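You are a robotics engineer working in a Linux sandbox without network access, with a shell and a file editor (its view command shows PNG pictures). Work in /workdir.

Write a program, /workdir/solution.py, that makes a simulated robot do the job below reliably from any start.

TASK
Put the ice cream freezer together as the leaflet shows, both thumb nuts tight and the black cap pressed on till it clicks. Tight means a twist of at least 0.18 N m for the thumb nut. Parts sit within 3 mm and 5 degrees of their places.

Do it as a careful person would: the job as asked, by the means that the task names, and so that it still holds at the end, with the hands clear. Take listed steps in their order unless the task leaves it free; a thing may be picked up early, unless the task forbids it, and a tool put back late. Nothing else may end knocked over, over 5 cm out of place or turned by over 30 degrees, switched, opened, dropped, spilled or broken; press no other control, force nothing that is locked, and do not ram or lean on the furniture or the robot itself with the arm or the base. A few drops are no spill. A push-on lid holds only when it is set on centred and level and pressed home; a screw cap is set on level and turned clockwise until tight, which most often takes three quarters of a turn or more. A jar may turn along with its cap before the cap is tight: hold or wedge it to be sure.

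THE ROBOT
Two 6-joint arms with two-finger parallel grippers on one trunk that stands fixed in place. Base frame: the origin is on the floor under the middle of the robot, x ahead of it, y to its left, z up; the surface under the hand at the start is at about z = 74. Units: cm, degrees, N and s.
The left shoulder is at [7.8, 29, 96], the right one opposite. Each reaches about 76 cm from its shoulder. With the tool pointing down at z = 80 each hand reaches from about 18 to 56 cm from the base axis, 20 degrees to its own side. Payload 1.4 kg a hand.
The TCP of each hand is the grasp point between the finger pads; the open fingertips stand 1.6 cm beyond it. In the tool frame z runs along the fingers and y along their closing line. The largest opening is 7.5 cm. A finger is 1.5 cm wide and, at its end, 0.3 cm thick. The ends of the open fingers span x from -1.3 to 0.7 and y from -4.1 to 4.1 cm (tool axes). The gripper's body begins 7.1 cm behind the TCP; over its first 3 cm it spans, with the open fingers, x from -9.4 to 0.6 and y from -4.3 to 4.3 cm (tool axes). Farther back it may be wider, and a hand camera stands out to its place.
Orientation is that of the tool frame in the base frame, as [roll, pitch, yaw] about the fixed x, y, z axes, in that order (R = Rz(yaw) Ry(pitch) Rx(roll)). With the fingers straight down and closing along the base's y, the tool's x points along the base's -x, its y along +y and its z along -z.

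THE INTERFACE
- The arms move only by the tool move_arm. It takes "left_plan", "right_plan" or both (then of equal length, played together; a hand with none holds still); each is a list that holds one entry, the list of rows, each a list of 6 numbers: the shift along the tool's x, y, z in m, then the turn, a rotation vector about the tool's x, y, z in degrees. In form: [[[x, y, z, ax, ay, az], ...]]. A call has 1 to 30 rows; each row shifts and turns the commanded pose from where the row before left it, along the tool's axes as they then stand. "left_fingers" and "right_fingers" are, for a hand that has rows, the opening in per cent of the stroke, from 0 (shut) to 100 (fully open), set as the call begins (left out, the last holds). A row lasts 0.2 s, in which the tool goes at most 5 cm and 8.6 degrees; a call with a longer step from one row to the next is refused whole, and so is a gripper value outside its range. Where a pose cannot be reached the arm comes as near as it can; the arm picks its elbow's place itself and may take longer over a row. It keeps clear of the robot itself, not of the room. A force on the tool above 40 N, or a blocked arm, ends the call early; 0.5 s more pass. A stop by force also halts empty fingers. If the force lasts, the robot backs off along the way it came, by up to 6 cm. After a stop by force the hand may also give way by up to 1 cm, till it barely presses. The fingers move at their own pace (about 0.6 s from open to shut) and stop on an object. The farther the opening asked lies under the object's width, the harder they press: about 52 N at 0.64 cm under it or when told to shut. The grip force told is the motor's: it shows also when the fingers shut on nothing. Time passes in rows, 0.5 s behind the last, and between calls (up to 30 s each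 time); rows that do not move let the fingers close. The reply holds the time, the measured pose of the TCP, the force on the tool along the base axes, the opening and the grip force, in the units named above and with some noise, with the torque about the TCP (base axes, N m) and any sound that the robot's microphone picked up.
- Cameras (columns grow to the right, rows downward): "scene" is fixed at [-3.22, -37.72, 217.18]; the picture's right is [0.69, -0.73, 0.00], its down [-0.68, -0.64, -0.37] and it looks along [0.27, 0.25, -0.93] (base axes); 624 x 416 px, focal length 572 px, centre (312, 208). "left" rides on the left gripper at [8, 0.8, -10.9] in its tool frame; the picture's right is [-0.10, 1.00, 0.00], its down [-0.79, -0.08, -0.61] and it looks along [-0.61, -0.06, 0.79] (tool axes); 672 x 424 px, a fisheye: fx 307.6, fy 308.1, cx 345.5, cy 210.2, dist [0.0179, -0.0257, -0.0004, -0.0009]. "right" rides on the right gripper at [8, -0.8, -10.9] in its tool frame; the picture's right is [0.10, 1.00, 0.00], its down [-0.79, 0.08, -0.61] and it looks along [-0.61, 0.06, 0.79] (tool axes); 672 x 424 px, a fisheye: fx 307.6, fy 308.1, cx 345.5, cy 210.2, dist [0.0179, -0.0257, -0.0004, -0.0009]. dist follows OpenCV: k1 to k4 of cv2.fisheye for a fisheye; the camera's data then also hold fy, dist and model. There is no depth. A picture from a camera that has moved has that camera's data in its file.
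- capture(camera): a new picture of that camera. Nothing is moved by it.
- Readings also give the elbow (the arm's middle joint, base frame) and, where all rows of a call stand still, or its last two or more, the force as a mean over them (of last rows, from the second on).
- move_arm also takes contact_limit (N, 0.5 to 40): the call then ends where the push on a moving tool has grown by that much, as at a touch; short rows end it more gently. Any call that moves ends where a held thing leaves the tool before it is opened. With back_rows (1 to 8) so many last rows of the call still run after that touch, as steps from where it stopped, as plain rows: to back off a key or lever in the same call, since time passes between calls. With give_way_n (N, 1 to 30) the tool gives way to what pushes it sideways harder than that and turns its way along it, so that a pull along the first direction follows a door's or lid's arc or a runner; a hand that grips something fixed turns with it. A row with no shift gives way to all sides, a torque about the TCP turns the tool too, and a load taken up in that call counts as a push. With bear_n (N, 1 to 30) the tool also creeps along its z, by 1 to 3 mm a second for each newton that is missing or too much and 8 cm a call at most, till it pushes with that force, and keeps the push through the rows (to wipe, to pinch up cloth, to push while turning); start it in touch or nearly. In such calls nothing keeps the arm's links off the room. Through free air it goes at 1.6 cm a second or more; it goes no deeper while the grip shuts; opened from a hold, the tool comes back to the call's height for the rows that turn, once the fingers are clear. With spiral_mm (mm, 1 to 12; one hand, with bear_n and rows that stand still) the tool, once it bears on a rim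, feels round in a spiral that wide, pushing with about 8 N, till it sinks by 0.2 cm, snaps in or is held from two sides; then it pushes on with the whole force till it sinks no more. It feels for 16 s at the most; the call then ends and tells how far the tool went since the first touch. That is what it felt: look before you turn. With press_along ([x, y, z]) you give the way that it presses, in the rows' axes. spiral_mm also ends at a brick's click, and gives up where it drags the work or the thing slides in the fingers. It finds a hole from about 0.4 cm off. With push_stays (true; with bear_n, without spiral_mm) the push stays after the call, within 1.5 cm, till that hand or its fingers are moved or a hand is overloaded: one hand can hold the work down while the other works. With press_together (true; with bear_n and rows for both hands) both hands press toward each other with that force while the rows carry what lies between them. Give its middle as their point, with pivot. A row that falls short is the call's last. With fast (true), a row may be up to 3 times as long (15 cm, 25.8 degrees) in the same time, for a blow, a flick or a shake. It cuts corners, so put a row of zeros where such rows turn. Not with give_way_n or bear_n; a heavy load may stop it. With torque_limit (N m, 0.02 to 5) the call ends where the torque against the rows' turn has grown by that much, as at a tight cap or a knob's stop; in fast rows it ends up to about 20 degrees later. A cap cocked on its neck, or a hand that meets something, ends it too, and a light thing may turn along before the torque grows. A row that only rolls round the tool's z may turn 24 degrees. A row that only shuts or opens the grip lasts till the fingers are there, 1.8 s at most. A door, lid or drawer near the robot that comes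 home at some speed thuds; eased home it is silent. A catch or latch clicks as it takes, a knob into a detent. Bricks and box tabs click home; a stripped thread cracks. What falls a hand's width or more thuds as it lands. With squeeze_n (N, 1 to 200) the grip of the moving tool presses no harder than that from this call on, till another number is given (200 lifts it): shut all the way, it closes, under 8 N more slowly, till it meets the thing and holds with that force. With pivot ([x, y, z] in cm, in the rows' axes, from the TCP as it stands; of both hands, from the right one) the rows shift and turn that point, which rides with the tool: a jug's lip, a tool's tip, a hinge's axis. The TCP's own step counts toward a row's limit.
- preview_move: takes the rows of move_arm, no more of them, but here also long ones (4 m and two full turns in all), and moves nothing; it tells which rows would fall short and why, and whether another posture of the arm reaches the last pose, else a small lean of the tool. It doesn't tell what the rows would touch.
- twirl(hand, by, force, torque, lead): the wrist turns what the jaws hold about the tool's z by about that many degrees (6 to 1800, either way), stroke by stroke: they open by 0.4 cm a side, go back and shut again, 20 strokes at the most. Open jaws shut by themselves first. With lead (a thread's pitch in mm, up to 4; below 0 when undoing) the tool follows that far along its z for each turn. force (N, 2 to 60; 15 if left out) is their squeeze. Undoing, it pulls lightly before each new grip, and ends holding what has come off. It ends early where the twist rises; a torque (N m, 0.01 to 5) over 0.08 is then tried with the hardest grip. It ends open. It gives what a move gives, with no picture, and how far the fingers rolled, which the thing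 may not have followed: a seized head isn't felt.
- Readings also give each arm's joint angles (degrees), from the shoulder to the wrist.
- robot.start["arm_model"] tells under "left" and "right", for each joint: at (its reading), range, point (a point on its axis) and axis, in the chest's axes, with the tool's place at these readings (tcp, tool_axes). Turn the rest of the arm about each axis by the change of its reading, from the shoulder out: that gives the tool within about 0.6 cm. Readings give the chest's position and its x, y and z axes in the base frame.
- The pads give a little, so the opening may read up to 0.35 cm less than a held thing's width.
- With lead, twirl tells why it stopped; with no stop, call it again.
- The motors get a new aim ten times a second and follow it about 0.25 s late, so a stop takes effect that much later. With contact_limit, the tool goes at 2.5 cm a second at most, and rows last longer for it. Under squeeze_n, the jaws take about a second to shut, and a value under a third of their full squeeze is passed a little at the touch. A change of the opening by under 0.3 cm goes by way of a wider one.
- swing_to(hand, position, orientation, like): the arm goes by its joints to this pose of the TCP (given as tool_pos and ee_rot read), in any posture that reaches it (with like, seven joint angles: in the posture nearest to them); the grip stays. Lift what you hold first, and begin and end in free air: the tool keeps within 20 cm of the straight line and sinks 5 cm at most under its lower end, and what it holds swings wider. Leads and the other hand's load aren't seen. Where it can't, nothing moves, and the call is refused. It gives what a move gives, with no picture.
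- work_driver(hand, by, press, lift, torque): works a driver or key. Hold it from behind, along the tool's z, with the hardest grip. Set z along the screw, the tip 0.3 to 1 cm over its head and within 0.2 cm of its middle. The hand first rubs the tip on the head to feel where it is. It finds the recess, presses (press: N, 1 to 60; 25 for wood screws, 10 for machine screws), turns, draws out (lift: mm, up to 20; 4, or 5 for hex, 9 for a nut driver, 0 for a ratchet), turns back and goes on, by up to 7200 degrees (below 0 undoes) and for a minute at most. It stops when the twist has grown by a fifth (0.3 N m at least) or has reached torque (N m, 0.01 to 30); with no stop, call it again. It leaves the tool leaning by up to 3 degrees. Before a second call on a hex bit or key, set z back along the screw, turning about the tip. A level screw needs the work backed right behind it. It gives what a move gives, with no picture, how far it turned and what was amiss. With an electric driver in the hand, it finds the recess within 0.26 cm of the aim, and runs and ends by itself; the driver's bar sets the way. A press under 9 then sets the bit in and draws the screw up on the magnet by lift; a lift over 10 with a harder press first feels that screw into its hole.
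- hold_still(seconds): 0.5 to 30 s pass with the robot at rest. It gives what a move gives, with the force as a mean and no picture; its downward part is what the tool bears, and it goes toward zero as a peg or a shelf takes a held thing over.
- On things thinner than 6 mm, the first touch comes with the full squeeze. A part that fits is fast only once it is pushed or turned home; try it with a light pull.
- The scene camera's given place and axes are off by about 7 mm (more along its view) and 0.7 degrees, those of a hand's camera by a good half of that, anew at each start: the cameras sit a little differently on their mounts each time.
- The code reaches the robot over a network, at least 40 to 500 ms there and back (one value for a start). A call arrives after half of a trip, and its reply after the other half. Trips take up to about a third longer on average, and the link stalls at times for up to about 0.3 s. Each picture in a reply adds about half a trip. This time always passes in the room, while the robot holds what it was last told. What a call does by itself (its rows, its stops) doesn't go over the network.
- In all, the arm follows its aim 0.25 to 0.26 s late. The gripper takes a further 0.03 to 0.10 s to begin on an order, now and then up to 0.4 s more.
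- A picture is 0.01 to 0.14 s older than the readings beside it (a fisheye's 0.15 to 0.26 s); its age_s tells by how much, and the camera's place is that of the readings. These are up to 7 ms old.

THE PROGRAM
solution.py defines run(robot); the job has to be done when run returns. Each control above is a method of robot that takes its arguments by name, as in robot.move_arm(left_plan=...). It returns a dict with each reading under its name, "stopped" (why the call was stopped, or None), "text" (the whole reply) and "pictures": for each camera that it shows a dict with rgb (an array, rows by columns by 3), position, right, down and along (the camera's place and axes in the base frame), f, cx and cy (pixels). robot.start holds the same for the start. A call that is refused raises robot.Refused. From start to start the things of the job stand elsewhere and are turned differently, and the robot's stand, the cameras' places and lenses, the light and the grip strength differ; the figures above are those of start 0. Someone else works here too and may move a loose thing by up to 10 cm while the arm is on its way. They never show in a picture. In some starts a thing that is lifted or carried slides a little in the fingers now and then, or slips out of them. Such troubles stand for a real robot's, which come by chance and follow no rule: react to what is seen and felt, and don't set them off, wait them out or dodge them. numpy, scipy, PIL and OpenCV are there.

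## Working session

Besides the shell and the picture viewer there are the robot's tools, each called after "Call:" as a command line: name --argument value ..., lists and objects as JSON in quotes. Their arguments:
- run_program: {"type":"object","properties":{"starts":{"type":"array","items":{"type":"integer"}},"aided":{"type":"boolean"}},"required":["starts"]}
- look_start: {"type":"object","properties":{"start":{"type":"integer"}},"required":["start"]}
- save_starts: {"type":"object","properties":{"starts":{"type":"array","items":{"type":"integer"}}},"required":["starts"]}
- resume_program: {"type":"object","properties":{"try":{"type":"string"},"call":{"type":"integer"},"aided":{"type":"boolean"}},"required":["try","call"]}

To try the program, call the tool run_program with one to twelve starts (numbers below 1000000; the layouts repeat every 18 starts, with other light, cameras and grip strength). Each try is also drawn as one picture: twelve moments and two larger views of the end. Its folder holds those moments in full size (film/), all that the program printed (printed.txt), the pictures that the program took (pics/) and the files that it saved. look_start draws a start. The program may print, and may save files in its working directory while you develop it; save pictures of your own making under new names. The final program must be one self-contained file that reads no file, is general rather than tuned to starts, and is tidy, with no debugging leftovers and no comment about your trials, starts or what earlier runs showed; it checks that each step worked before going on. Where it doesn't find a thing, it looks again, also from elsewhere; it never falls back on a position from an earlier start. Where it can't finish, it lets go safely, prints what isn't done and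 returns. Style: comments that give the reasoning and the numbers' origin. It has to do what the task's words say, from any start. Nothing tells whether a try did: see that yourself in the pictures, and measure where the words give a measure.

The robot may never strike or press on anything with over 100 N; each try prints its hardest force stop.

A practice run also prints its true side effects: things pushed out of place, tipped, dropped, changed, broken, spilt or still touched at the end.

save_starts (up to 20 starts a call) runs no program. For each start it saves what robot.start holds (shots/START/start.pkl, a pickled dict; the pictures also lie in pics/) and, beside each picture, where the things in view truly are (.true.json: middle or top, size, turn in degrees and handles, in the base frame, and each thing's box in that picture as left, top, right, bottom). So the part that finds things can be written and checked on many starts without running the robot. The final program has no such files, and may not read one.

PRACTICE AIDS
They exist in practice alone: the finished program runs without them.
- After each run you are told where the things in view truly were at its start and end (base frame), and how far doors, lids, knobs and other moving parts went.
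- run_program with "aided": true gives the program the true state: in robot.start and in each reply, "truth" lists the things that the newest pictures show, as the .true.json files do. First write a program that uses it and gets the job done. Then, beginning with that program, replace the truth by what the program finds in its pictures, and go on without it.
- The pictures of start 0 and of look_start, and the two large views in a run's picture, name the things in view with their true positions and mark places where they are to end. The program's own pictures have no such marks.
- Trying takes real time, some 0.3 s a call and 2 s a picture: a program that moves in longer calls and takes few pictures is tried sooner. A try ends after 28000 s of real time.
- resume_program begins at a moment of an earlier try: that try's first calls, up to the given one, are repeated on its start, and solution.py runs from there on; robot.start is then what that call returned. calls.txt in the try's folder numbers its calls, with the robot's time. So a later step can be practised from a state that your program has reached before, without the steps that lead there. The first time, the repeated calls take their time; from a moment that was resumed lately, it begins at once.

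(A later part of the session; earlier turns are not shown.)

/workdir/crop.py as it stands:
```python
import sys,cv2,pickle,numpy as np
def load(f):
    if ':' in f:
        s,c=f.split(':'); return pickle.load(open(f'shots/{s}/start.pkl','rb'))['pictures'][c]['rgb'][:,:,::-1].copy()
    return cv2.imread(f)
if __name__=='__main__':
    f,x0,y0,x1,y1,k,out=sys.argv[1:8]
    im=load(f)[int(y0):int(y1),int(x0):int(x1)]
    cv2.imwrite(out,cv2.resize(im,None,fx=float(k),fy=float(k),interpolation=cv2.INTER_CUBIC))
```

View /workdir/runs/003_start0/film.png

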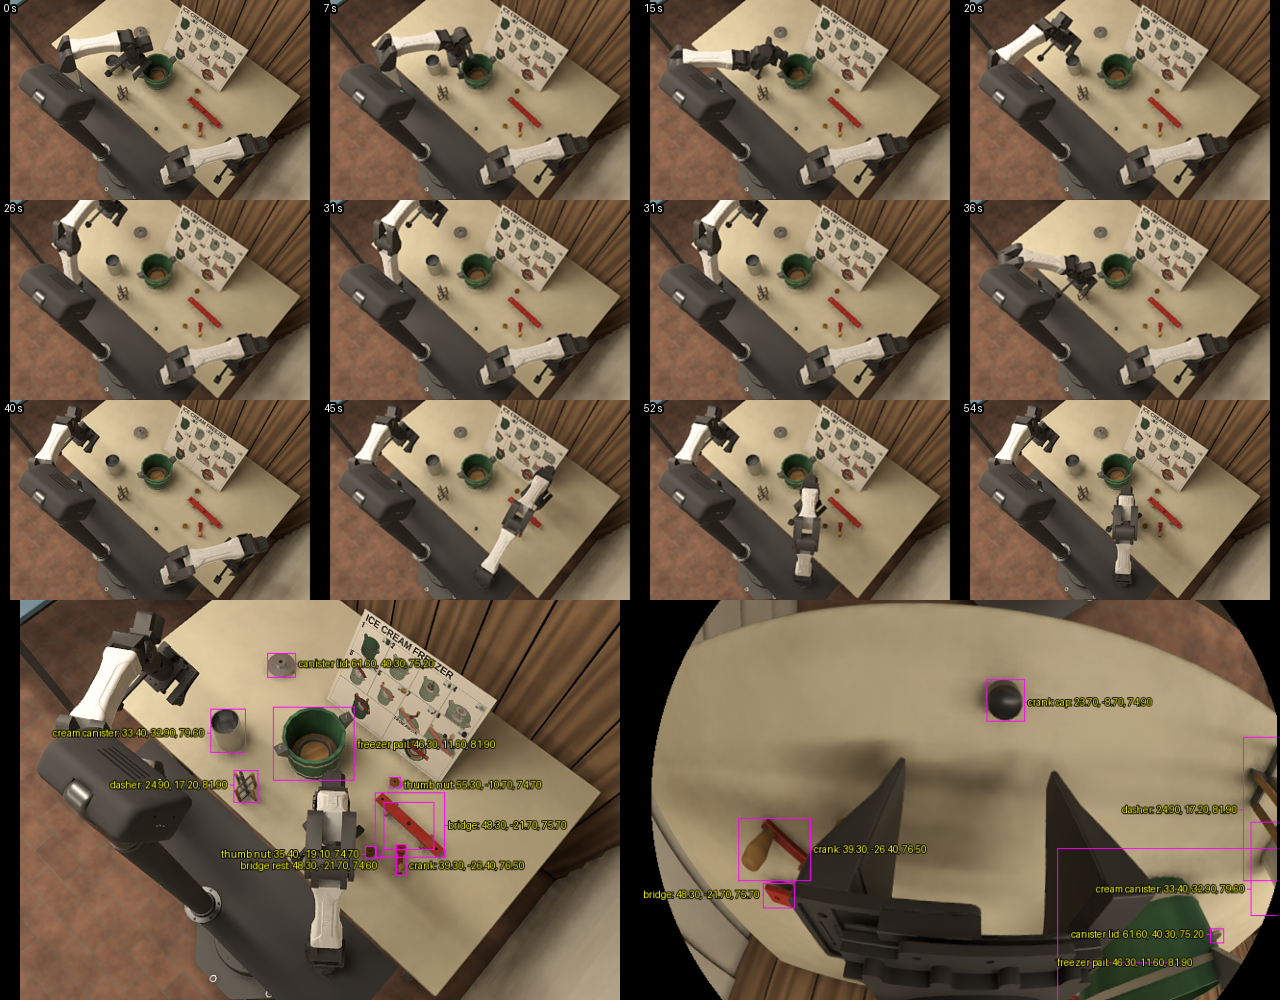

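```bash
cd /workdir; cat > mont.py <<'E'
import sys,cv2,numpy as np,os,glob
# mont.py out cols scale files...
out,cols,k=sys.argv[1],int(sys.argv[2]),float(sys.argv[3])
ims=[]
for f in sys.argv[4:]:
    im=cv2.imread(f); im=cv2.resize(im,None,fx=k,fy=k,interpolation=cv2.INTER_AREA if k<1 else cv2.INTER_CUBIC)
    cv2.putText(im,os.path.basename(f)[:-4],(3,14),0,0.5,(0,255,255),1); ims.append(im)
H=max(i.shape[0] for i in ims);W=max(i.shape[1] for i in ims)
ims=[np.pad(i,((0,H-i.shape[0]),(0,W-i.shape[1]),(0,0))) for i in ims]
while len(ims)%cols: ims.append(np.zeros_like(ims[0]))
cv2.imwrite(out,np.vstack([np.hstack(ims[i:i+cols]) for i in range(0,len(ims),cols)]))
E
P=runs/003_start0/pics; python3 mont.py v/a.png 2 1 $P/004_left.png $P/009_left.png $P/011_left.png $P/014_left.png $P/016_left.png $P/021_left.png;  python3 mont.py v/b.png 2 1 $P/025_left.png $P/031_left.png $P/037_right.png $P/039_right.png $P/041_right.png $P/045_right.png
```

```text
(no output)
```

View /workdir/v/a.png

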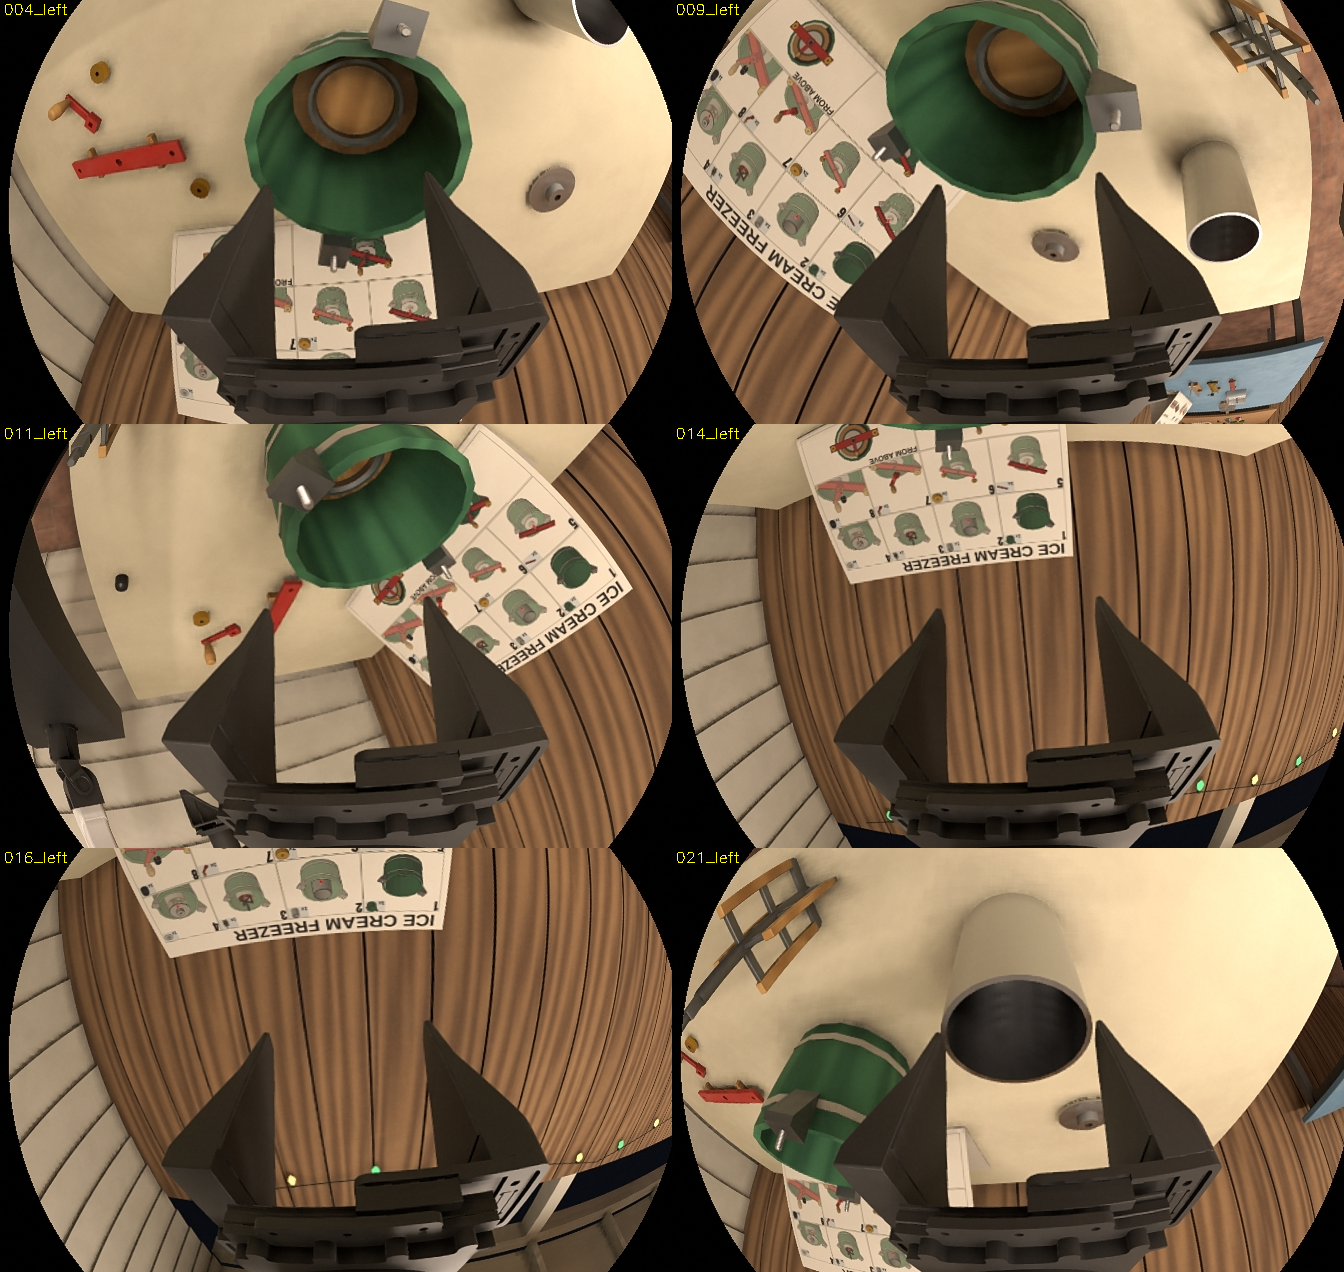

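View /workdir/v/b.png

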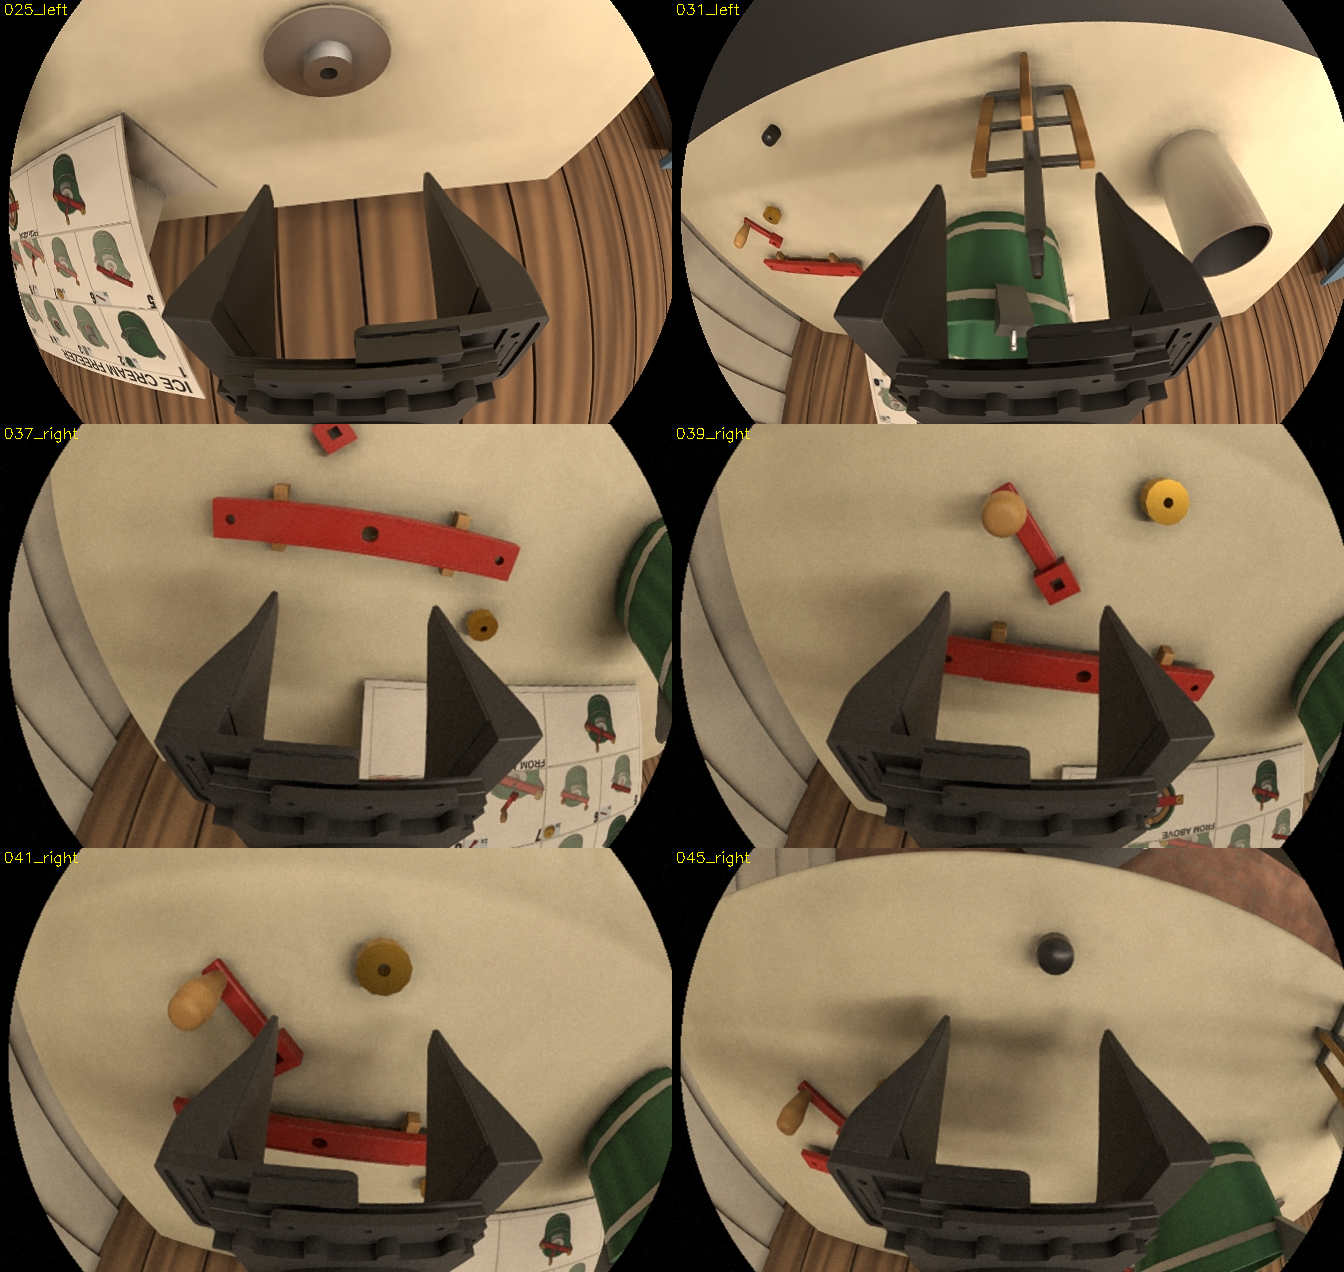

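```bash
cd /workdir; P=runs/003_start0/pics; python3 crop.py $P/031_left.png 270 30 450 370 3.5 v/a1.png;  python3 crop.py $P/021_left.png 0 0 180 200 5 v/a2.png; python3 mont.py v/a.png 2 1 v/a1.png v/a2.png; python3 crop.py $P/004_left.png 230 0 490 290 4 v/b.png;  python3 - <<'E'
import cv2
im=cv2.imread('/workdir/runs/003_start0/pics/014_left.png')[0:170,110:410]
cv2.imwrite('/workdir/v/c.png',cv2.resize(im[::-1,::-1],None,fx=4.5,fy=4.5,interpolation=cv2.INTER_CUBIC))
E
```

```text
(no output)
```

View /workdir/v/a.png

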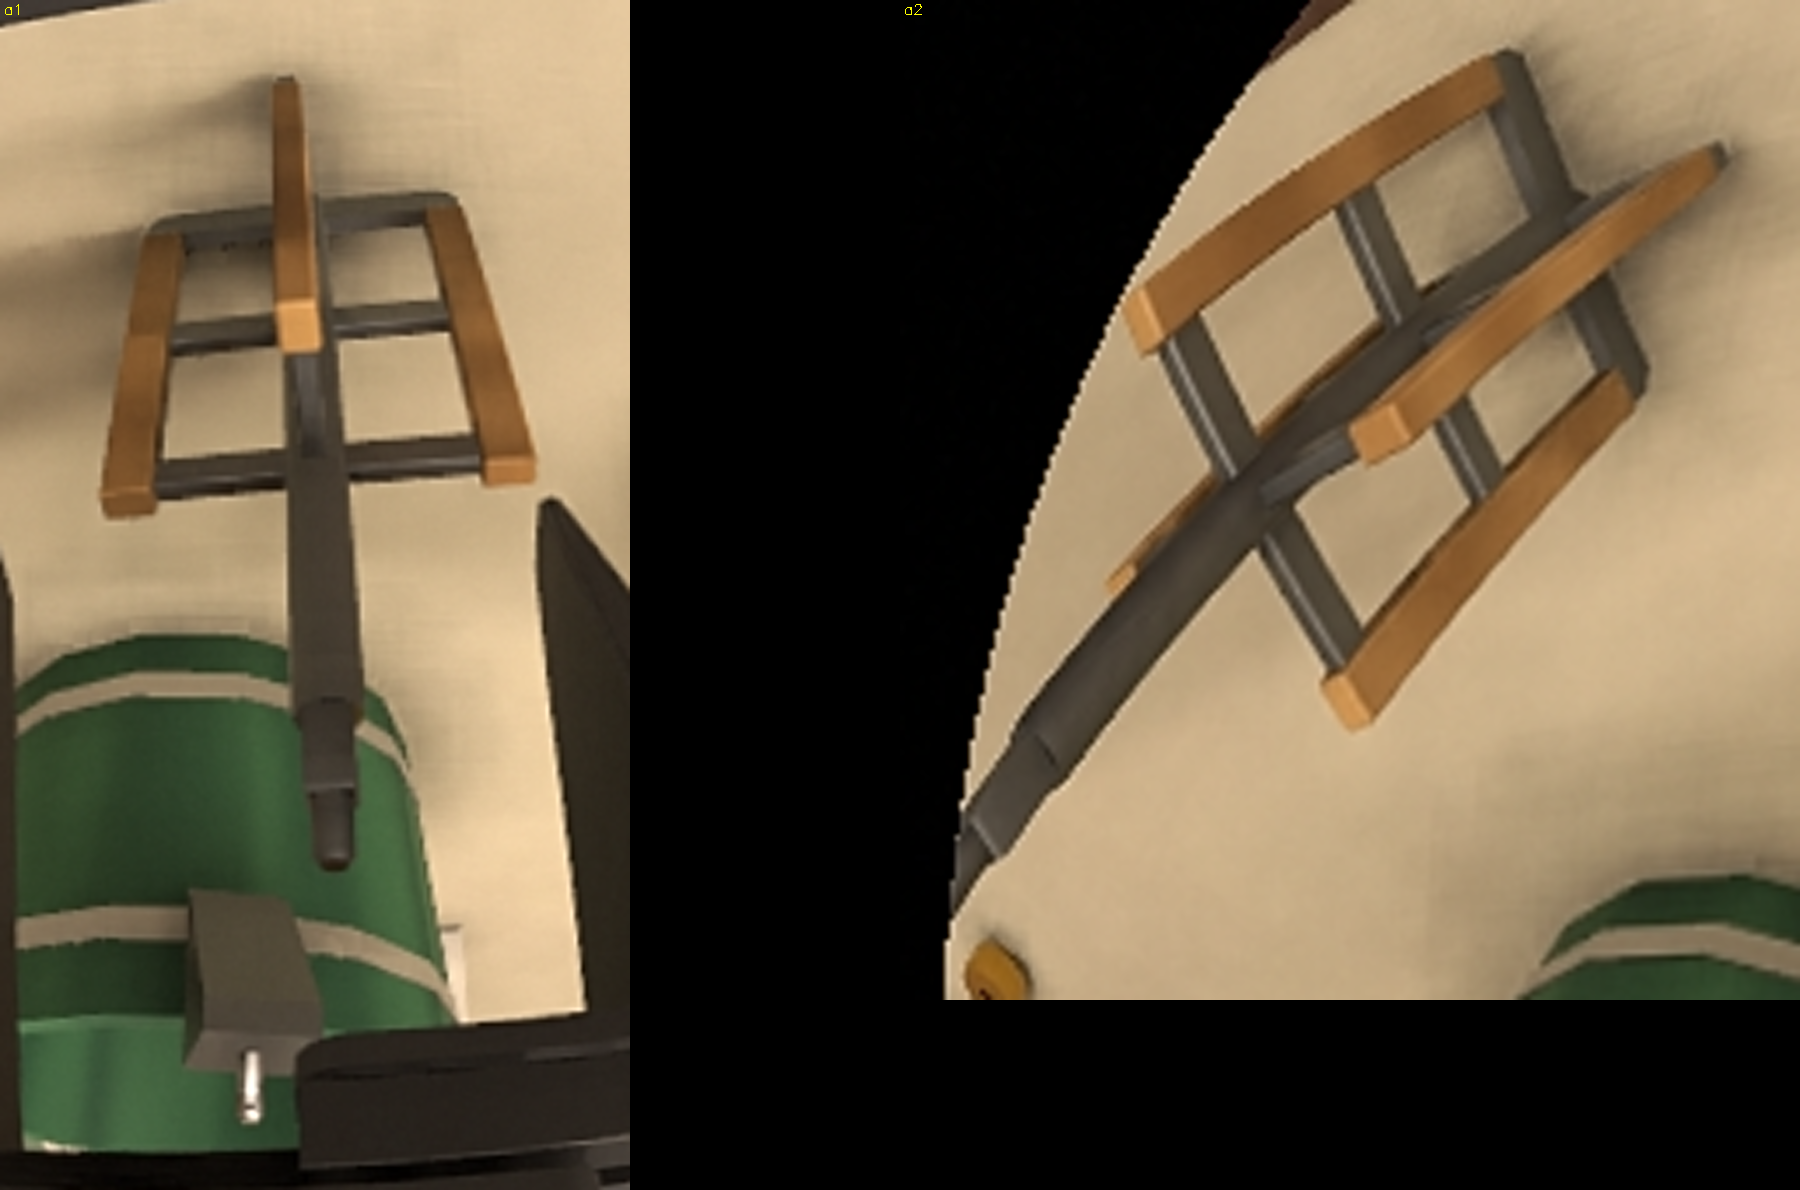

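View /workdir/v/b.png

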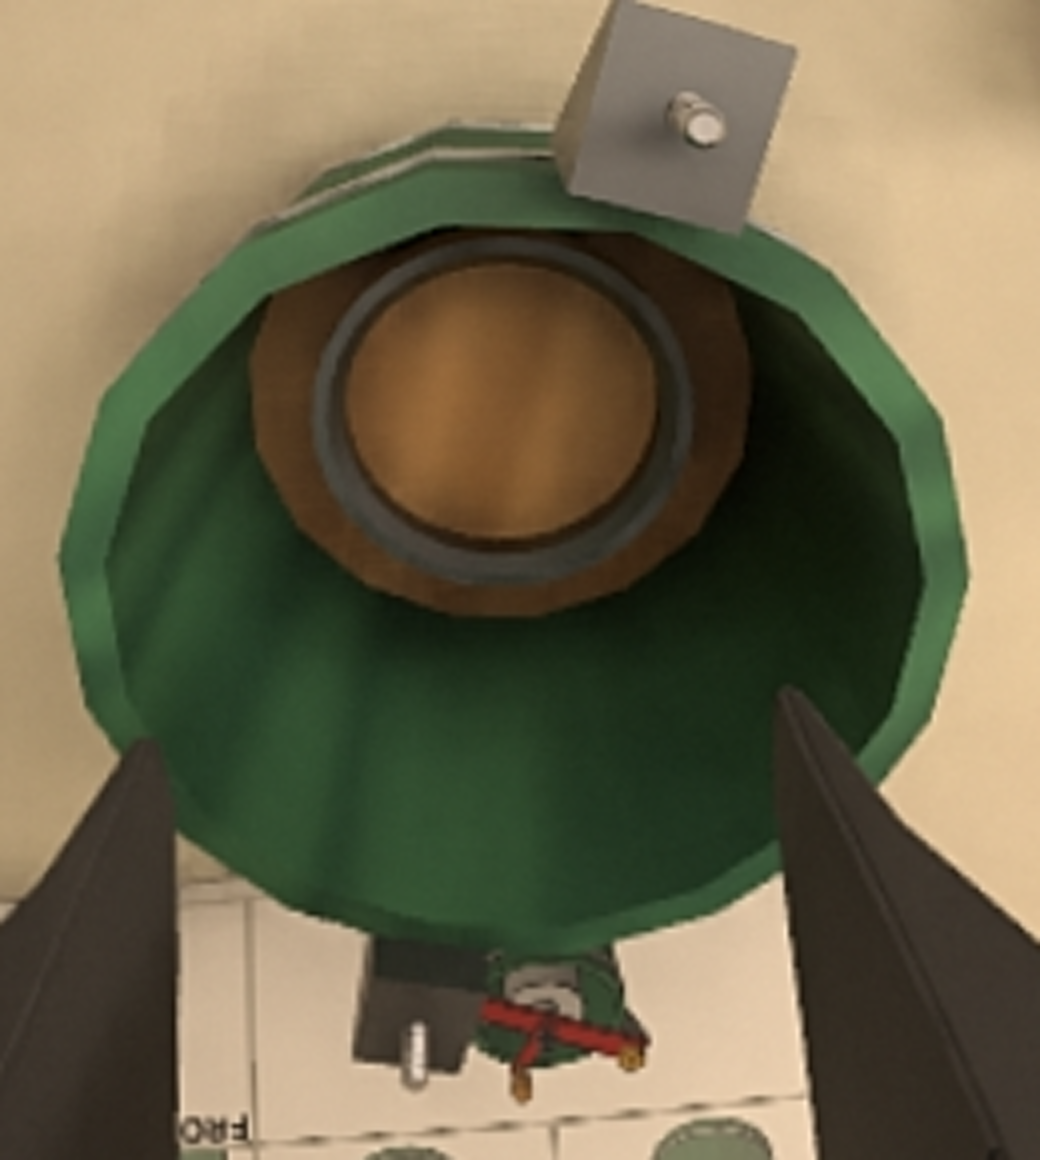

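View /workdir/v/c.png

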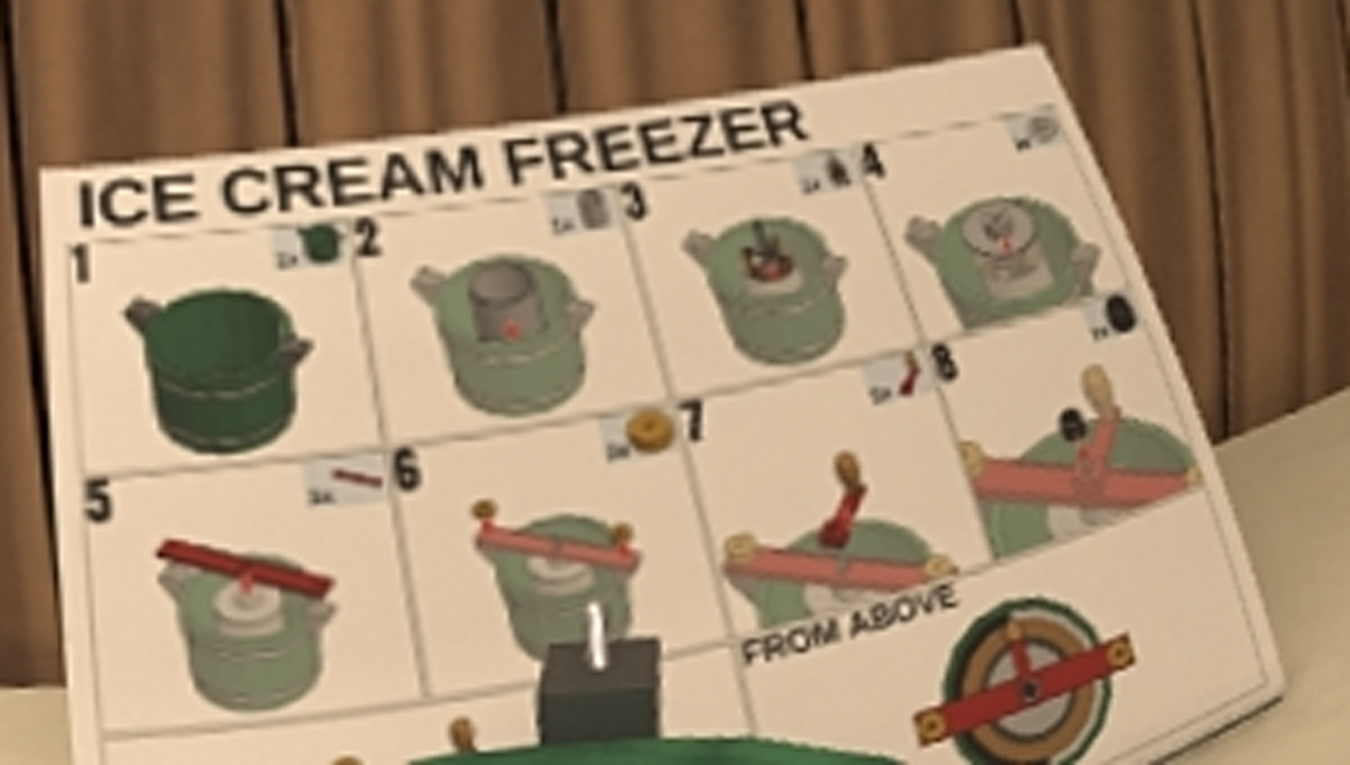

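```bash
cd /workdir; cat > kin0.py <<'E'
import pickle,numpy as np
from scipy.spatial.transform import Rotation as Rot
np.set_printoptions(precision=3,suppress=True,linewidth=150)
def fk(m,q):
    R=np.eye(3);t=np.zeros(3);pts=[];axs=[]
    for i in range(7):
        a=np.array(m['axis'][i]);p=np.array(m['point'][i])
        pts.append(R@p+t);axs.append(R@a)
        if np.linalg.norm(a)<.5: continue
        Ri=Rot.from_rotvec(a/np.linalg.norm(a)*np.radians(q[i]-m['at'][i])).as_matrix()
        t=t+R@(p-Ri@p);R=R@Ri
    return R@np.array(m['tcp'])+t,R@np.array(m['tool_axes']).T,np.array(pts),np.array(axs)
if __name__=='__main__':
  for s in [0,1,9]:
    d=pickle.load(open(f'shots/{s}/start.pkl','rb'))
    for h in ['left','right']:
        p,R,pts,axs=fk(d['arm_model'][h],[0,0,0,90,90,90,0])
        print(s,h,p,'\n',R,'\n',np.hstack([pts,axs]))
  d=pickle.load(open(f'shots/0/start.pkl','rb'))
  L=pickle.load(open('runs/003_start0/log.pkl','rb'))
  for r in L:
    if 'time' in r:
        for h in ['left','right']:
            p,R,_,_=fk(d['arm_model'][h],r[h+'_joint angles'])
            e=Rot.from_matrix(Rot.from_euler('xyz',r[h+'_ee_rot'],degrees=True).as_matrix()@R.T).as_rotvec(degrees=True)
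            print(h,np.array(r[h+'_tool_pos'])-p-r['chest position'],e,end='  ')
        print()
E
python3 kin0.py
```

```text
0 left [28.096 29.992  8.365] 
 [[-1.  0. -0.]
 [ 0.  1. -0.]
 [ 0. -0. -1.]] 
 [[ 6.    30.    -4.09   0.     0.    -1.   ]
 [ 8.005 29.998  0.     0.     1.     0.   ]
 [ 8.005 29.998  0.     0.     0.     0.   ]
 [ 7.999 29.999 26.402  0.     1.    -0.   ]
 [32.502 29.995 32.395  0.     1.     0.   ]
 [36.452 29.994 24.994  1.    -0.    -0.   ]
 [32.496 29.999 21.465  0.     0.     1.   ]]
0 right [ 28.1   -29.997   8.373] 
 [[-1. -0. -0.]
 [ 0.  1.  0.]
 [ 0.  0. -1.]] 
 [[  6.    -30.     -4.09    0.      0.      1.   ]
 [  8.003 -29.998   0.     -0.      1.      0.   ]
 [  8.003 -29.998   0.      0.      0.      0.   ]
 [  8.002 -29.997  26.399  -0.      1.      0.   ]
 [ 32.498 -29.992  32.402  -0.      1.      0.   ]
 [ 36.447 -29.994  24.997  -1.     -0.      0.   ]
 [ 32.496 -29.996  21.472  -0.      0.     -1.   ]]
1 left [28.098 30.002  8.367] 
 [[-1.  0. -0.]
 [ 0.  1. -0.]
 [ 0. -0. -1.]] 
 [[ 6.    30.    -4.09   0.     0.    -1.   ]
 [ 8.003 30.003  0.    -0.     1.     0.   ]
 [ 8.003 30.003  0.     0.     0.     0.   ]
 [ 8.    29.995 26.401 -0.     1.    -0.   ]
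 [32.494 29.996 32.404 -0.     1.     0.   ]
 [36.445 29.996 24.996  1.     0.    -0.   ]
 [32.497 29.998 21.474  0.     0.     1.   ]]
1 right [ 28.102 -29.994   8.374] 
 [[-1. -0. -0.]
 [-0.  1.  0.]
 [ 0.  0. -1.]] 
 [[  6.    -30.     -4.09    0.      0.      1.   ]
 [  8.001 -30.003   0.     -0.      1.      0.   ]
 [  8.001 -30.003   0.      0.      0.      0.   ]
 [  8.007 -29.998  26.404  -0.      1.     -0.   ]
 [ 32.502 -29.991  32.396  -0.      1.     -0.   ]
 [ 36.455 -29.996  25.     -1.     -0.      0.   ]
 [ 32.5   -29.998  21.466  -0.      0.     -1.   ]]
9 left [28.098 30.003  8.371] 
 [[-1. -0.  0.]
 [-0.  1. -0.]
 [-0. -0. -1.]] 
 [[ 6.    30.    -4.09   0.     0.    -1.   ]
 [ 8.003 29.998  0.     0.     1.     0.   ]
 [ 8.003 29.998  0.     0.     0.     0.   ]
 [ 7.997 29.999 26.402  0.     1.     0.   ]
 [32.494 30.002 32.4    0.     1.     0.   ]
 [36.446 29.997 25.001  1.    -0.     0.   ]
 [32.497 30.    21.468 -0.     0.     1.   ]]
9 right [ 28.099 -30.002   8.369] 
 [[-1.  0. -0.]
 [-0.  1.  0.]
 [ 0. -0. -1.]] 
 [[  6.    -30.     -4.09    0.      0.      1.   ]
 [  8.    -30.      0.      0.      1.      0.   ]
 [  8.    -30.      0.      0.      0.      0.   ]
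 [  7.997 -29.999  26.395   0.      1.     -0.   ]
 [ 32.499 -30.002  32.406   0.      1.      0.   ]
 [ 36.449 -30.002  25.004  -1.      0.      0.   ]
 [ 32.5   -30.     21.475  -0.      0.     -1.   ]]
left [-0.009  0.027  0.022] [0.002 0.023 0.008]  right [ 0.023  0.014 -0.033] [-0.014  0.001  0.004]  
left [ 0.017  0.046 -0.038] [0.024 0.06  0.008]  right [ 0.023  0.014 -0.033] [-0.014  0.001  0.004]  
left [-0.019  0.015 -0.008] [0.003 0.044 0.007]  right [ 0.023  0.014 -0.033] [-0.014  0.001  0.004]  
left [-0.016 -0.009 -0.021] [-0.024  0.011 -0.055]  right [ 0.023  0.014 -0.033] [-0.014  0.001  0.004]  
left [-0.02  -0.009  0.012] [-0.028  0.005 -0.036]  right [ 0.013  0.014 -0.033] [-0.014  0.001 -0.096]  
left [-0.016  0.006  0.002] [ 0.05   0.051 -0.061]  right [ 0.013  0.014 -0.033] [-0.014  0.001 -0.096]  
left [ 0.012  0.031 -0.017] [0.072 0.054 0.101]  right [ 0.013  0.004 -0.033] [-0.014  0.001 -0.096]  
left [-0.007  0.035 -0.009] [-0.063  0.098  0.079]  right [ 0.013  0.014 -0.033] [-0.014  0.001 -0.096]  
left [0.017 0.026 0.029] [ 0.047 -0.019 -0.013]  right [ 0.013  0.014 -0.033] [-0.014  0.001 -0.096]  
left [-0.014 -0.027 -0.008] [-0.048  0.044 -0.007]  right [ 0.013  0.014 -0.033] [-0.014  0.001 -0.096]  
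left [0.024 0.044 0.052] [-0.002 -0.064 -0.012]  right [ 0.013  0.014 -0.033] [-0.014  0.001 -0.096]  
left [-0.001  0.014  0.009] [-0.035 -0.034 -0.079]  right [ 0.013  0.004 -0.033] [-0.014  0.001 -0.096]  
left [ 0.04  -0.003  0.063] [ 0.018 -0.056  0.059]  right [ 0.013  0.004 -0.033] [-0.014  0.001 -0.096]  
left [-0.002 -0.008  0.002] [ 0.038 -0.009 -0.037]  right [ 0.013 -0.003 -0.033] [-0.013  0.003  0.004]  
left [0.032 0.029 0.043] [ 0.015 -0.042  0.017]  right [ 0.013  0.007 -0.033] [-0.013  0.003  0.004]  
left [0.007 0.029 0.014] [ 0.06  -0.055  0.048]  right [ 0.043 -0.011  0.018] [-0.034 -0.043  0.006]  
left [0.017 0.029 0.024] [ 0.06  -0.055  0.048]  right [0.035 0.036 0.021] [ 0.015 -0.034  0.003]  
left [0.017 0.039 0.034] [ 0.06  -0.055  0.048]  right [ 0.032  0.018 -0.001] [-0.024  0.002  0.002]  
left [0.017 0.029 0.054] [ 0.06  -0.055  0.048]  right [0.005 0.03  0.019] [ 0.015 -0.042  0.101]  
left [-0.017  0.019  0.015] [0.01  0.031 0.048]  right [0.033 0.038 0.027] [ 0.07  -0.08   0.007]  
left [ 0.012 -0.006  0.025] [ 0.01  -0.069 -0.052]  right [0.011 0.053 0.031] [ 0.034 -0.044  0.1  ]  
```

```bash
cd /workdir; cat > reach.py <<'E'
import numpy as np
from scipy.spatial.transform import Rotation as Rot
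# planar: roll axis radius rw (vertical tool, q5=90)
L1=26.4;L2=np.hypot(24.5,6);a2=np.degrees(np.arctan2(6,24.5))
def planar(r,z,tilt,roll):
    # tilt>0 fingers lean outward
    t=np.radians(tilt); zt=np.array([np.sin(t),-np.cos(t)]); out=np.array([np.cos(t),np.sin(t)])
    lat=4.4*np.sin(np.radians(roll)); rr=np.sqrt(r*r-lat*lat)
    w=np.array([rr-2,z-96])+4.4*np.cos(np.radians(roll))*out-24.03*zt
    d=np.hypot(*w)
    if d>L1+L2: return None
    A=np.degrees(np.arccos((L1*L1+d*d-L2*L2)/(2*L1*d)));B=np.degrees(np.arccos((L1*L1+L2*L2-d*d)/(2*L1*L2)))
    q2=90-np.degrees(np.arctan2(w[1],w[0]))-A
    q3=180-B+a2
    q4=180-tilt-q2-q3
    return q2,q3,q4
for roll in [0,60,90,115]:
  print('roll',roll)
  print('   r ',*[f'{r:4d}' for r in range(20,76,3)])
  for z in [75,77,80,84,87,90,92,94,96,98,100,102,105]:
    o=[]
    for r in range(20,76,3):
        for t in range(0,90):
            q=planar(r,z,t,roll)
            if q and q[2]<=86 and q[1]>=25: break
        o.append(t)
    print(f'{z:4d} ',*[f'{t:4d}' for t in o])
E
python3 reach.py
```

```text
roll 0
   r    20   23   26   29   32   35   38   41   44   47   50   53   56   59   62   65   68   71   74
  75     0    0    0    0    0    0    0    0    0    0    3   10   17   24   32   39   48   58   72
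  77     0    0    0    0    0    0    0    0    0    0    4   11   18   25   32   39   48   57   70
  80     0    0    0    0    0    0    0    0    0    0    5   12   19   26   33   40   48   57   69
  84     0    0    0    0    0    0    0    0    0    0    6   14   20   27   34   41   49   58   69
  87     0    0    0    0    0    0    0    0    0    1    9   16   22   29   36   43   50   59   69
  90     0    0    0    0    0    0    0    0    0    4   11   18   25   31   38   45   52   60   70
  92     0    0    0    0    0    0    0    0    1    6   13   20   26   33   39   46   54   62   71
  94     0    0    0    0    0    0    0    0    4    9   15   22   28   35   41   48   55   63   73
  96     0    0    0    0    0    0    0    2    6   11   17   24   30   37   43   50   57   65   74
  98     0    0    0    0    0    0    1    5    9   14   20   26   32   39   45   52   59   66   76
 100     0    0    0    0    0    1    5    8   12   16   22   29   35   41   47   54   60   68   78
 102     0    0    0    1    3    5    8   11   15   19   25   31   37   43   49   56   63   70   80
 105     8    7    7    8    9   11   13   16   20   24   30   36   41   47   53   59   66   74   83
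roll 60
   r    20   23   26   29   32   35   38   41   44   47   50   53   56   59   62   65   68   71   74
  75     0    0    0    0    0    0    0    0    0    0    0    5   12   19   26   34   43   53   69
  77     0    0    0    0    0    0    0    0    0    0    0    5   12   19   27   34   43   52   66
  80     0    0    0    0    0    0    0    0    0    0    0    6   13   20   27   35   43   52   65
  84     0    0    0    0    0    0    0    0    0    0    1    8   15   22   29   36   44   53   64
  87     0    0    0    0    0    0    0    0    0    0    3   10   17   24   31   38   45   54   65
  90     0    0    0    0    0    0    0    0    0    0    5   12   19   26   33   40   47   56   66
  92     0    0    0    0    0    0    0    0    0    2    7   14   21   27   34   41   48   57   67
  94     0    0    0    0    0    0    0    0    0    4    9   16   23   29   36   43   50   58   68
  96     0    0    0    0    0    0    0    0    3    7   12   18   25   31   38   44   52   60   69
  98     0    0    0    0    0    0    0    2    5   10   14   21   27   33   40   46   53   61   71
 100     0    0    0    0    0    0    2    5    8   12   17   23   29   35   42   48   55   63   73
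 102     0    0    0    0    1    3    5    8   11   15   20   26   32   38   44   51   58   65   75
 105     9    7    6    6    7    9   11   13   16   20   24   30   36   42   48   54   61   69   79
roll 90
   r    20   23   26   29   32   35   38   41   44   47   50   53   56   59   62   65   68   71   74
  75     0    0    0    0    0    0    0    0    0    0    0    0    7   14   21   29   38   48   64
  77     0    0    0    0    0    0    0    0    0    0    0    0    7   14   21   29   38   47   62
  80     0    0    0    0    0    0    0    0    0    0    0    1    8   15   22   30   38   47   60
  84     0    0    0    0    0    0    0    0    0    0    0    3   10   17   24   31   39   48   59
  87     0    0    0    0    0    0    0    0    0    0    0    4   11   18   25   33   40   49   60
  90     0    0    0    0    0    0    0    0    0    0    1    7   14   20   27   34   42   50   61
  92     0    0    0    0    0    0    0    0    0    0    3    9   15   22   29   36   43   52   62
  94     0    0    0    0    0    0    0    0    0    1    5   11   17   24   31   37   45   53   63
  96     0    0    0    0    0    0    0    0    0    4    8   13   19   26   32   39   46   55   64
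  98     0    0    0    0    0    0    0    0    3    6   10   15   22   28   34   41   48   56   66
 100     0    0    0    0    0    0    0    3    5    9   13   18   24   30   37   43   50   58   68
 102     2    0    0    0    0    2    3    6    8   12   15   20   26   33   39   45   52   60   70
 105    10    7    6    6    6    7    9   11   13   16   20   25   30   36   42   49   56   64   74
roll 115
   r    20   23   26   29   32   35   38   41   44   47   50   53   56   59   62   65   68   71   74
  75     0    0    0    0    0    0    0    0    0    0    0    0    2    9   17   25   33   43   59
  77     0    0    0    0    0    0    0    0    0    0    0    0    3   10   17   25   33   43   57
  80     0    0    0    0    0    0    0    0    0    0    0    0    3   11   18   25   33   43   55
  84     0    0    0    0    0    0    0    0    0    0    0    0    5   12   19   27   34   43   54
  87     0    0    0    0    0    0    0    0    0    0    0    1    7   14   21   28   36   44   55
  90     0    0    0    0    0    0    0    0    0    0    0    3    9   16   23   30   37   46   56
  92     0    0    0    0    0    0    0    0    0    0    0    5   11   18   24   31   39   47   57
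  94     0    0    0    0    0    0    0    0    0    0    3    7   13   20   26   33   40   49   58
  96     0    0    0    0    0    0    0    0    0    1    5    9   15   21   28   35   42   50   60
  98     0    0    0    0    0    0    0    0    1    4    7   12   17   24   30   37   44   52   62
 100     0    0    0    0    0    0    0    1    4    7   10   14   20   26   32   39   46   54   64
 102     3    1    0    0    0    1    2    4    6    9   13   17   22   28   34   41   48   56   66
 105    11    8    6    5    5    6    7    9   11   14   17   21   26   32   38   44   51   59   69
```

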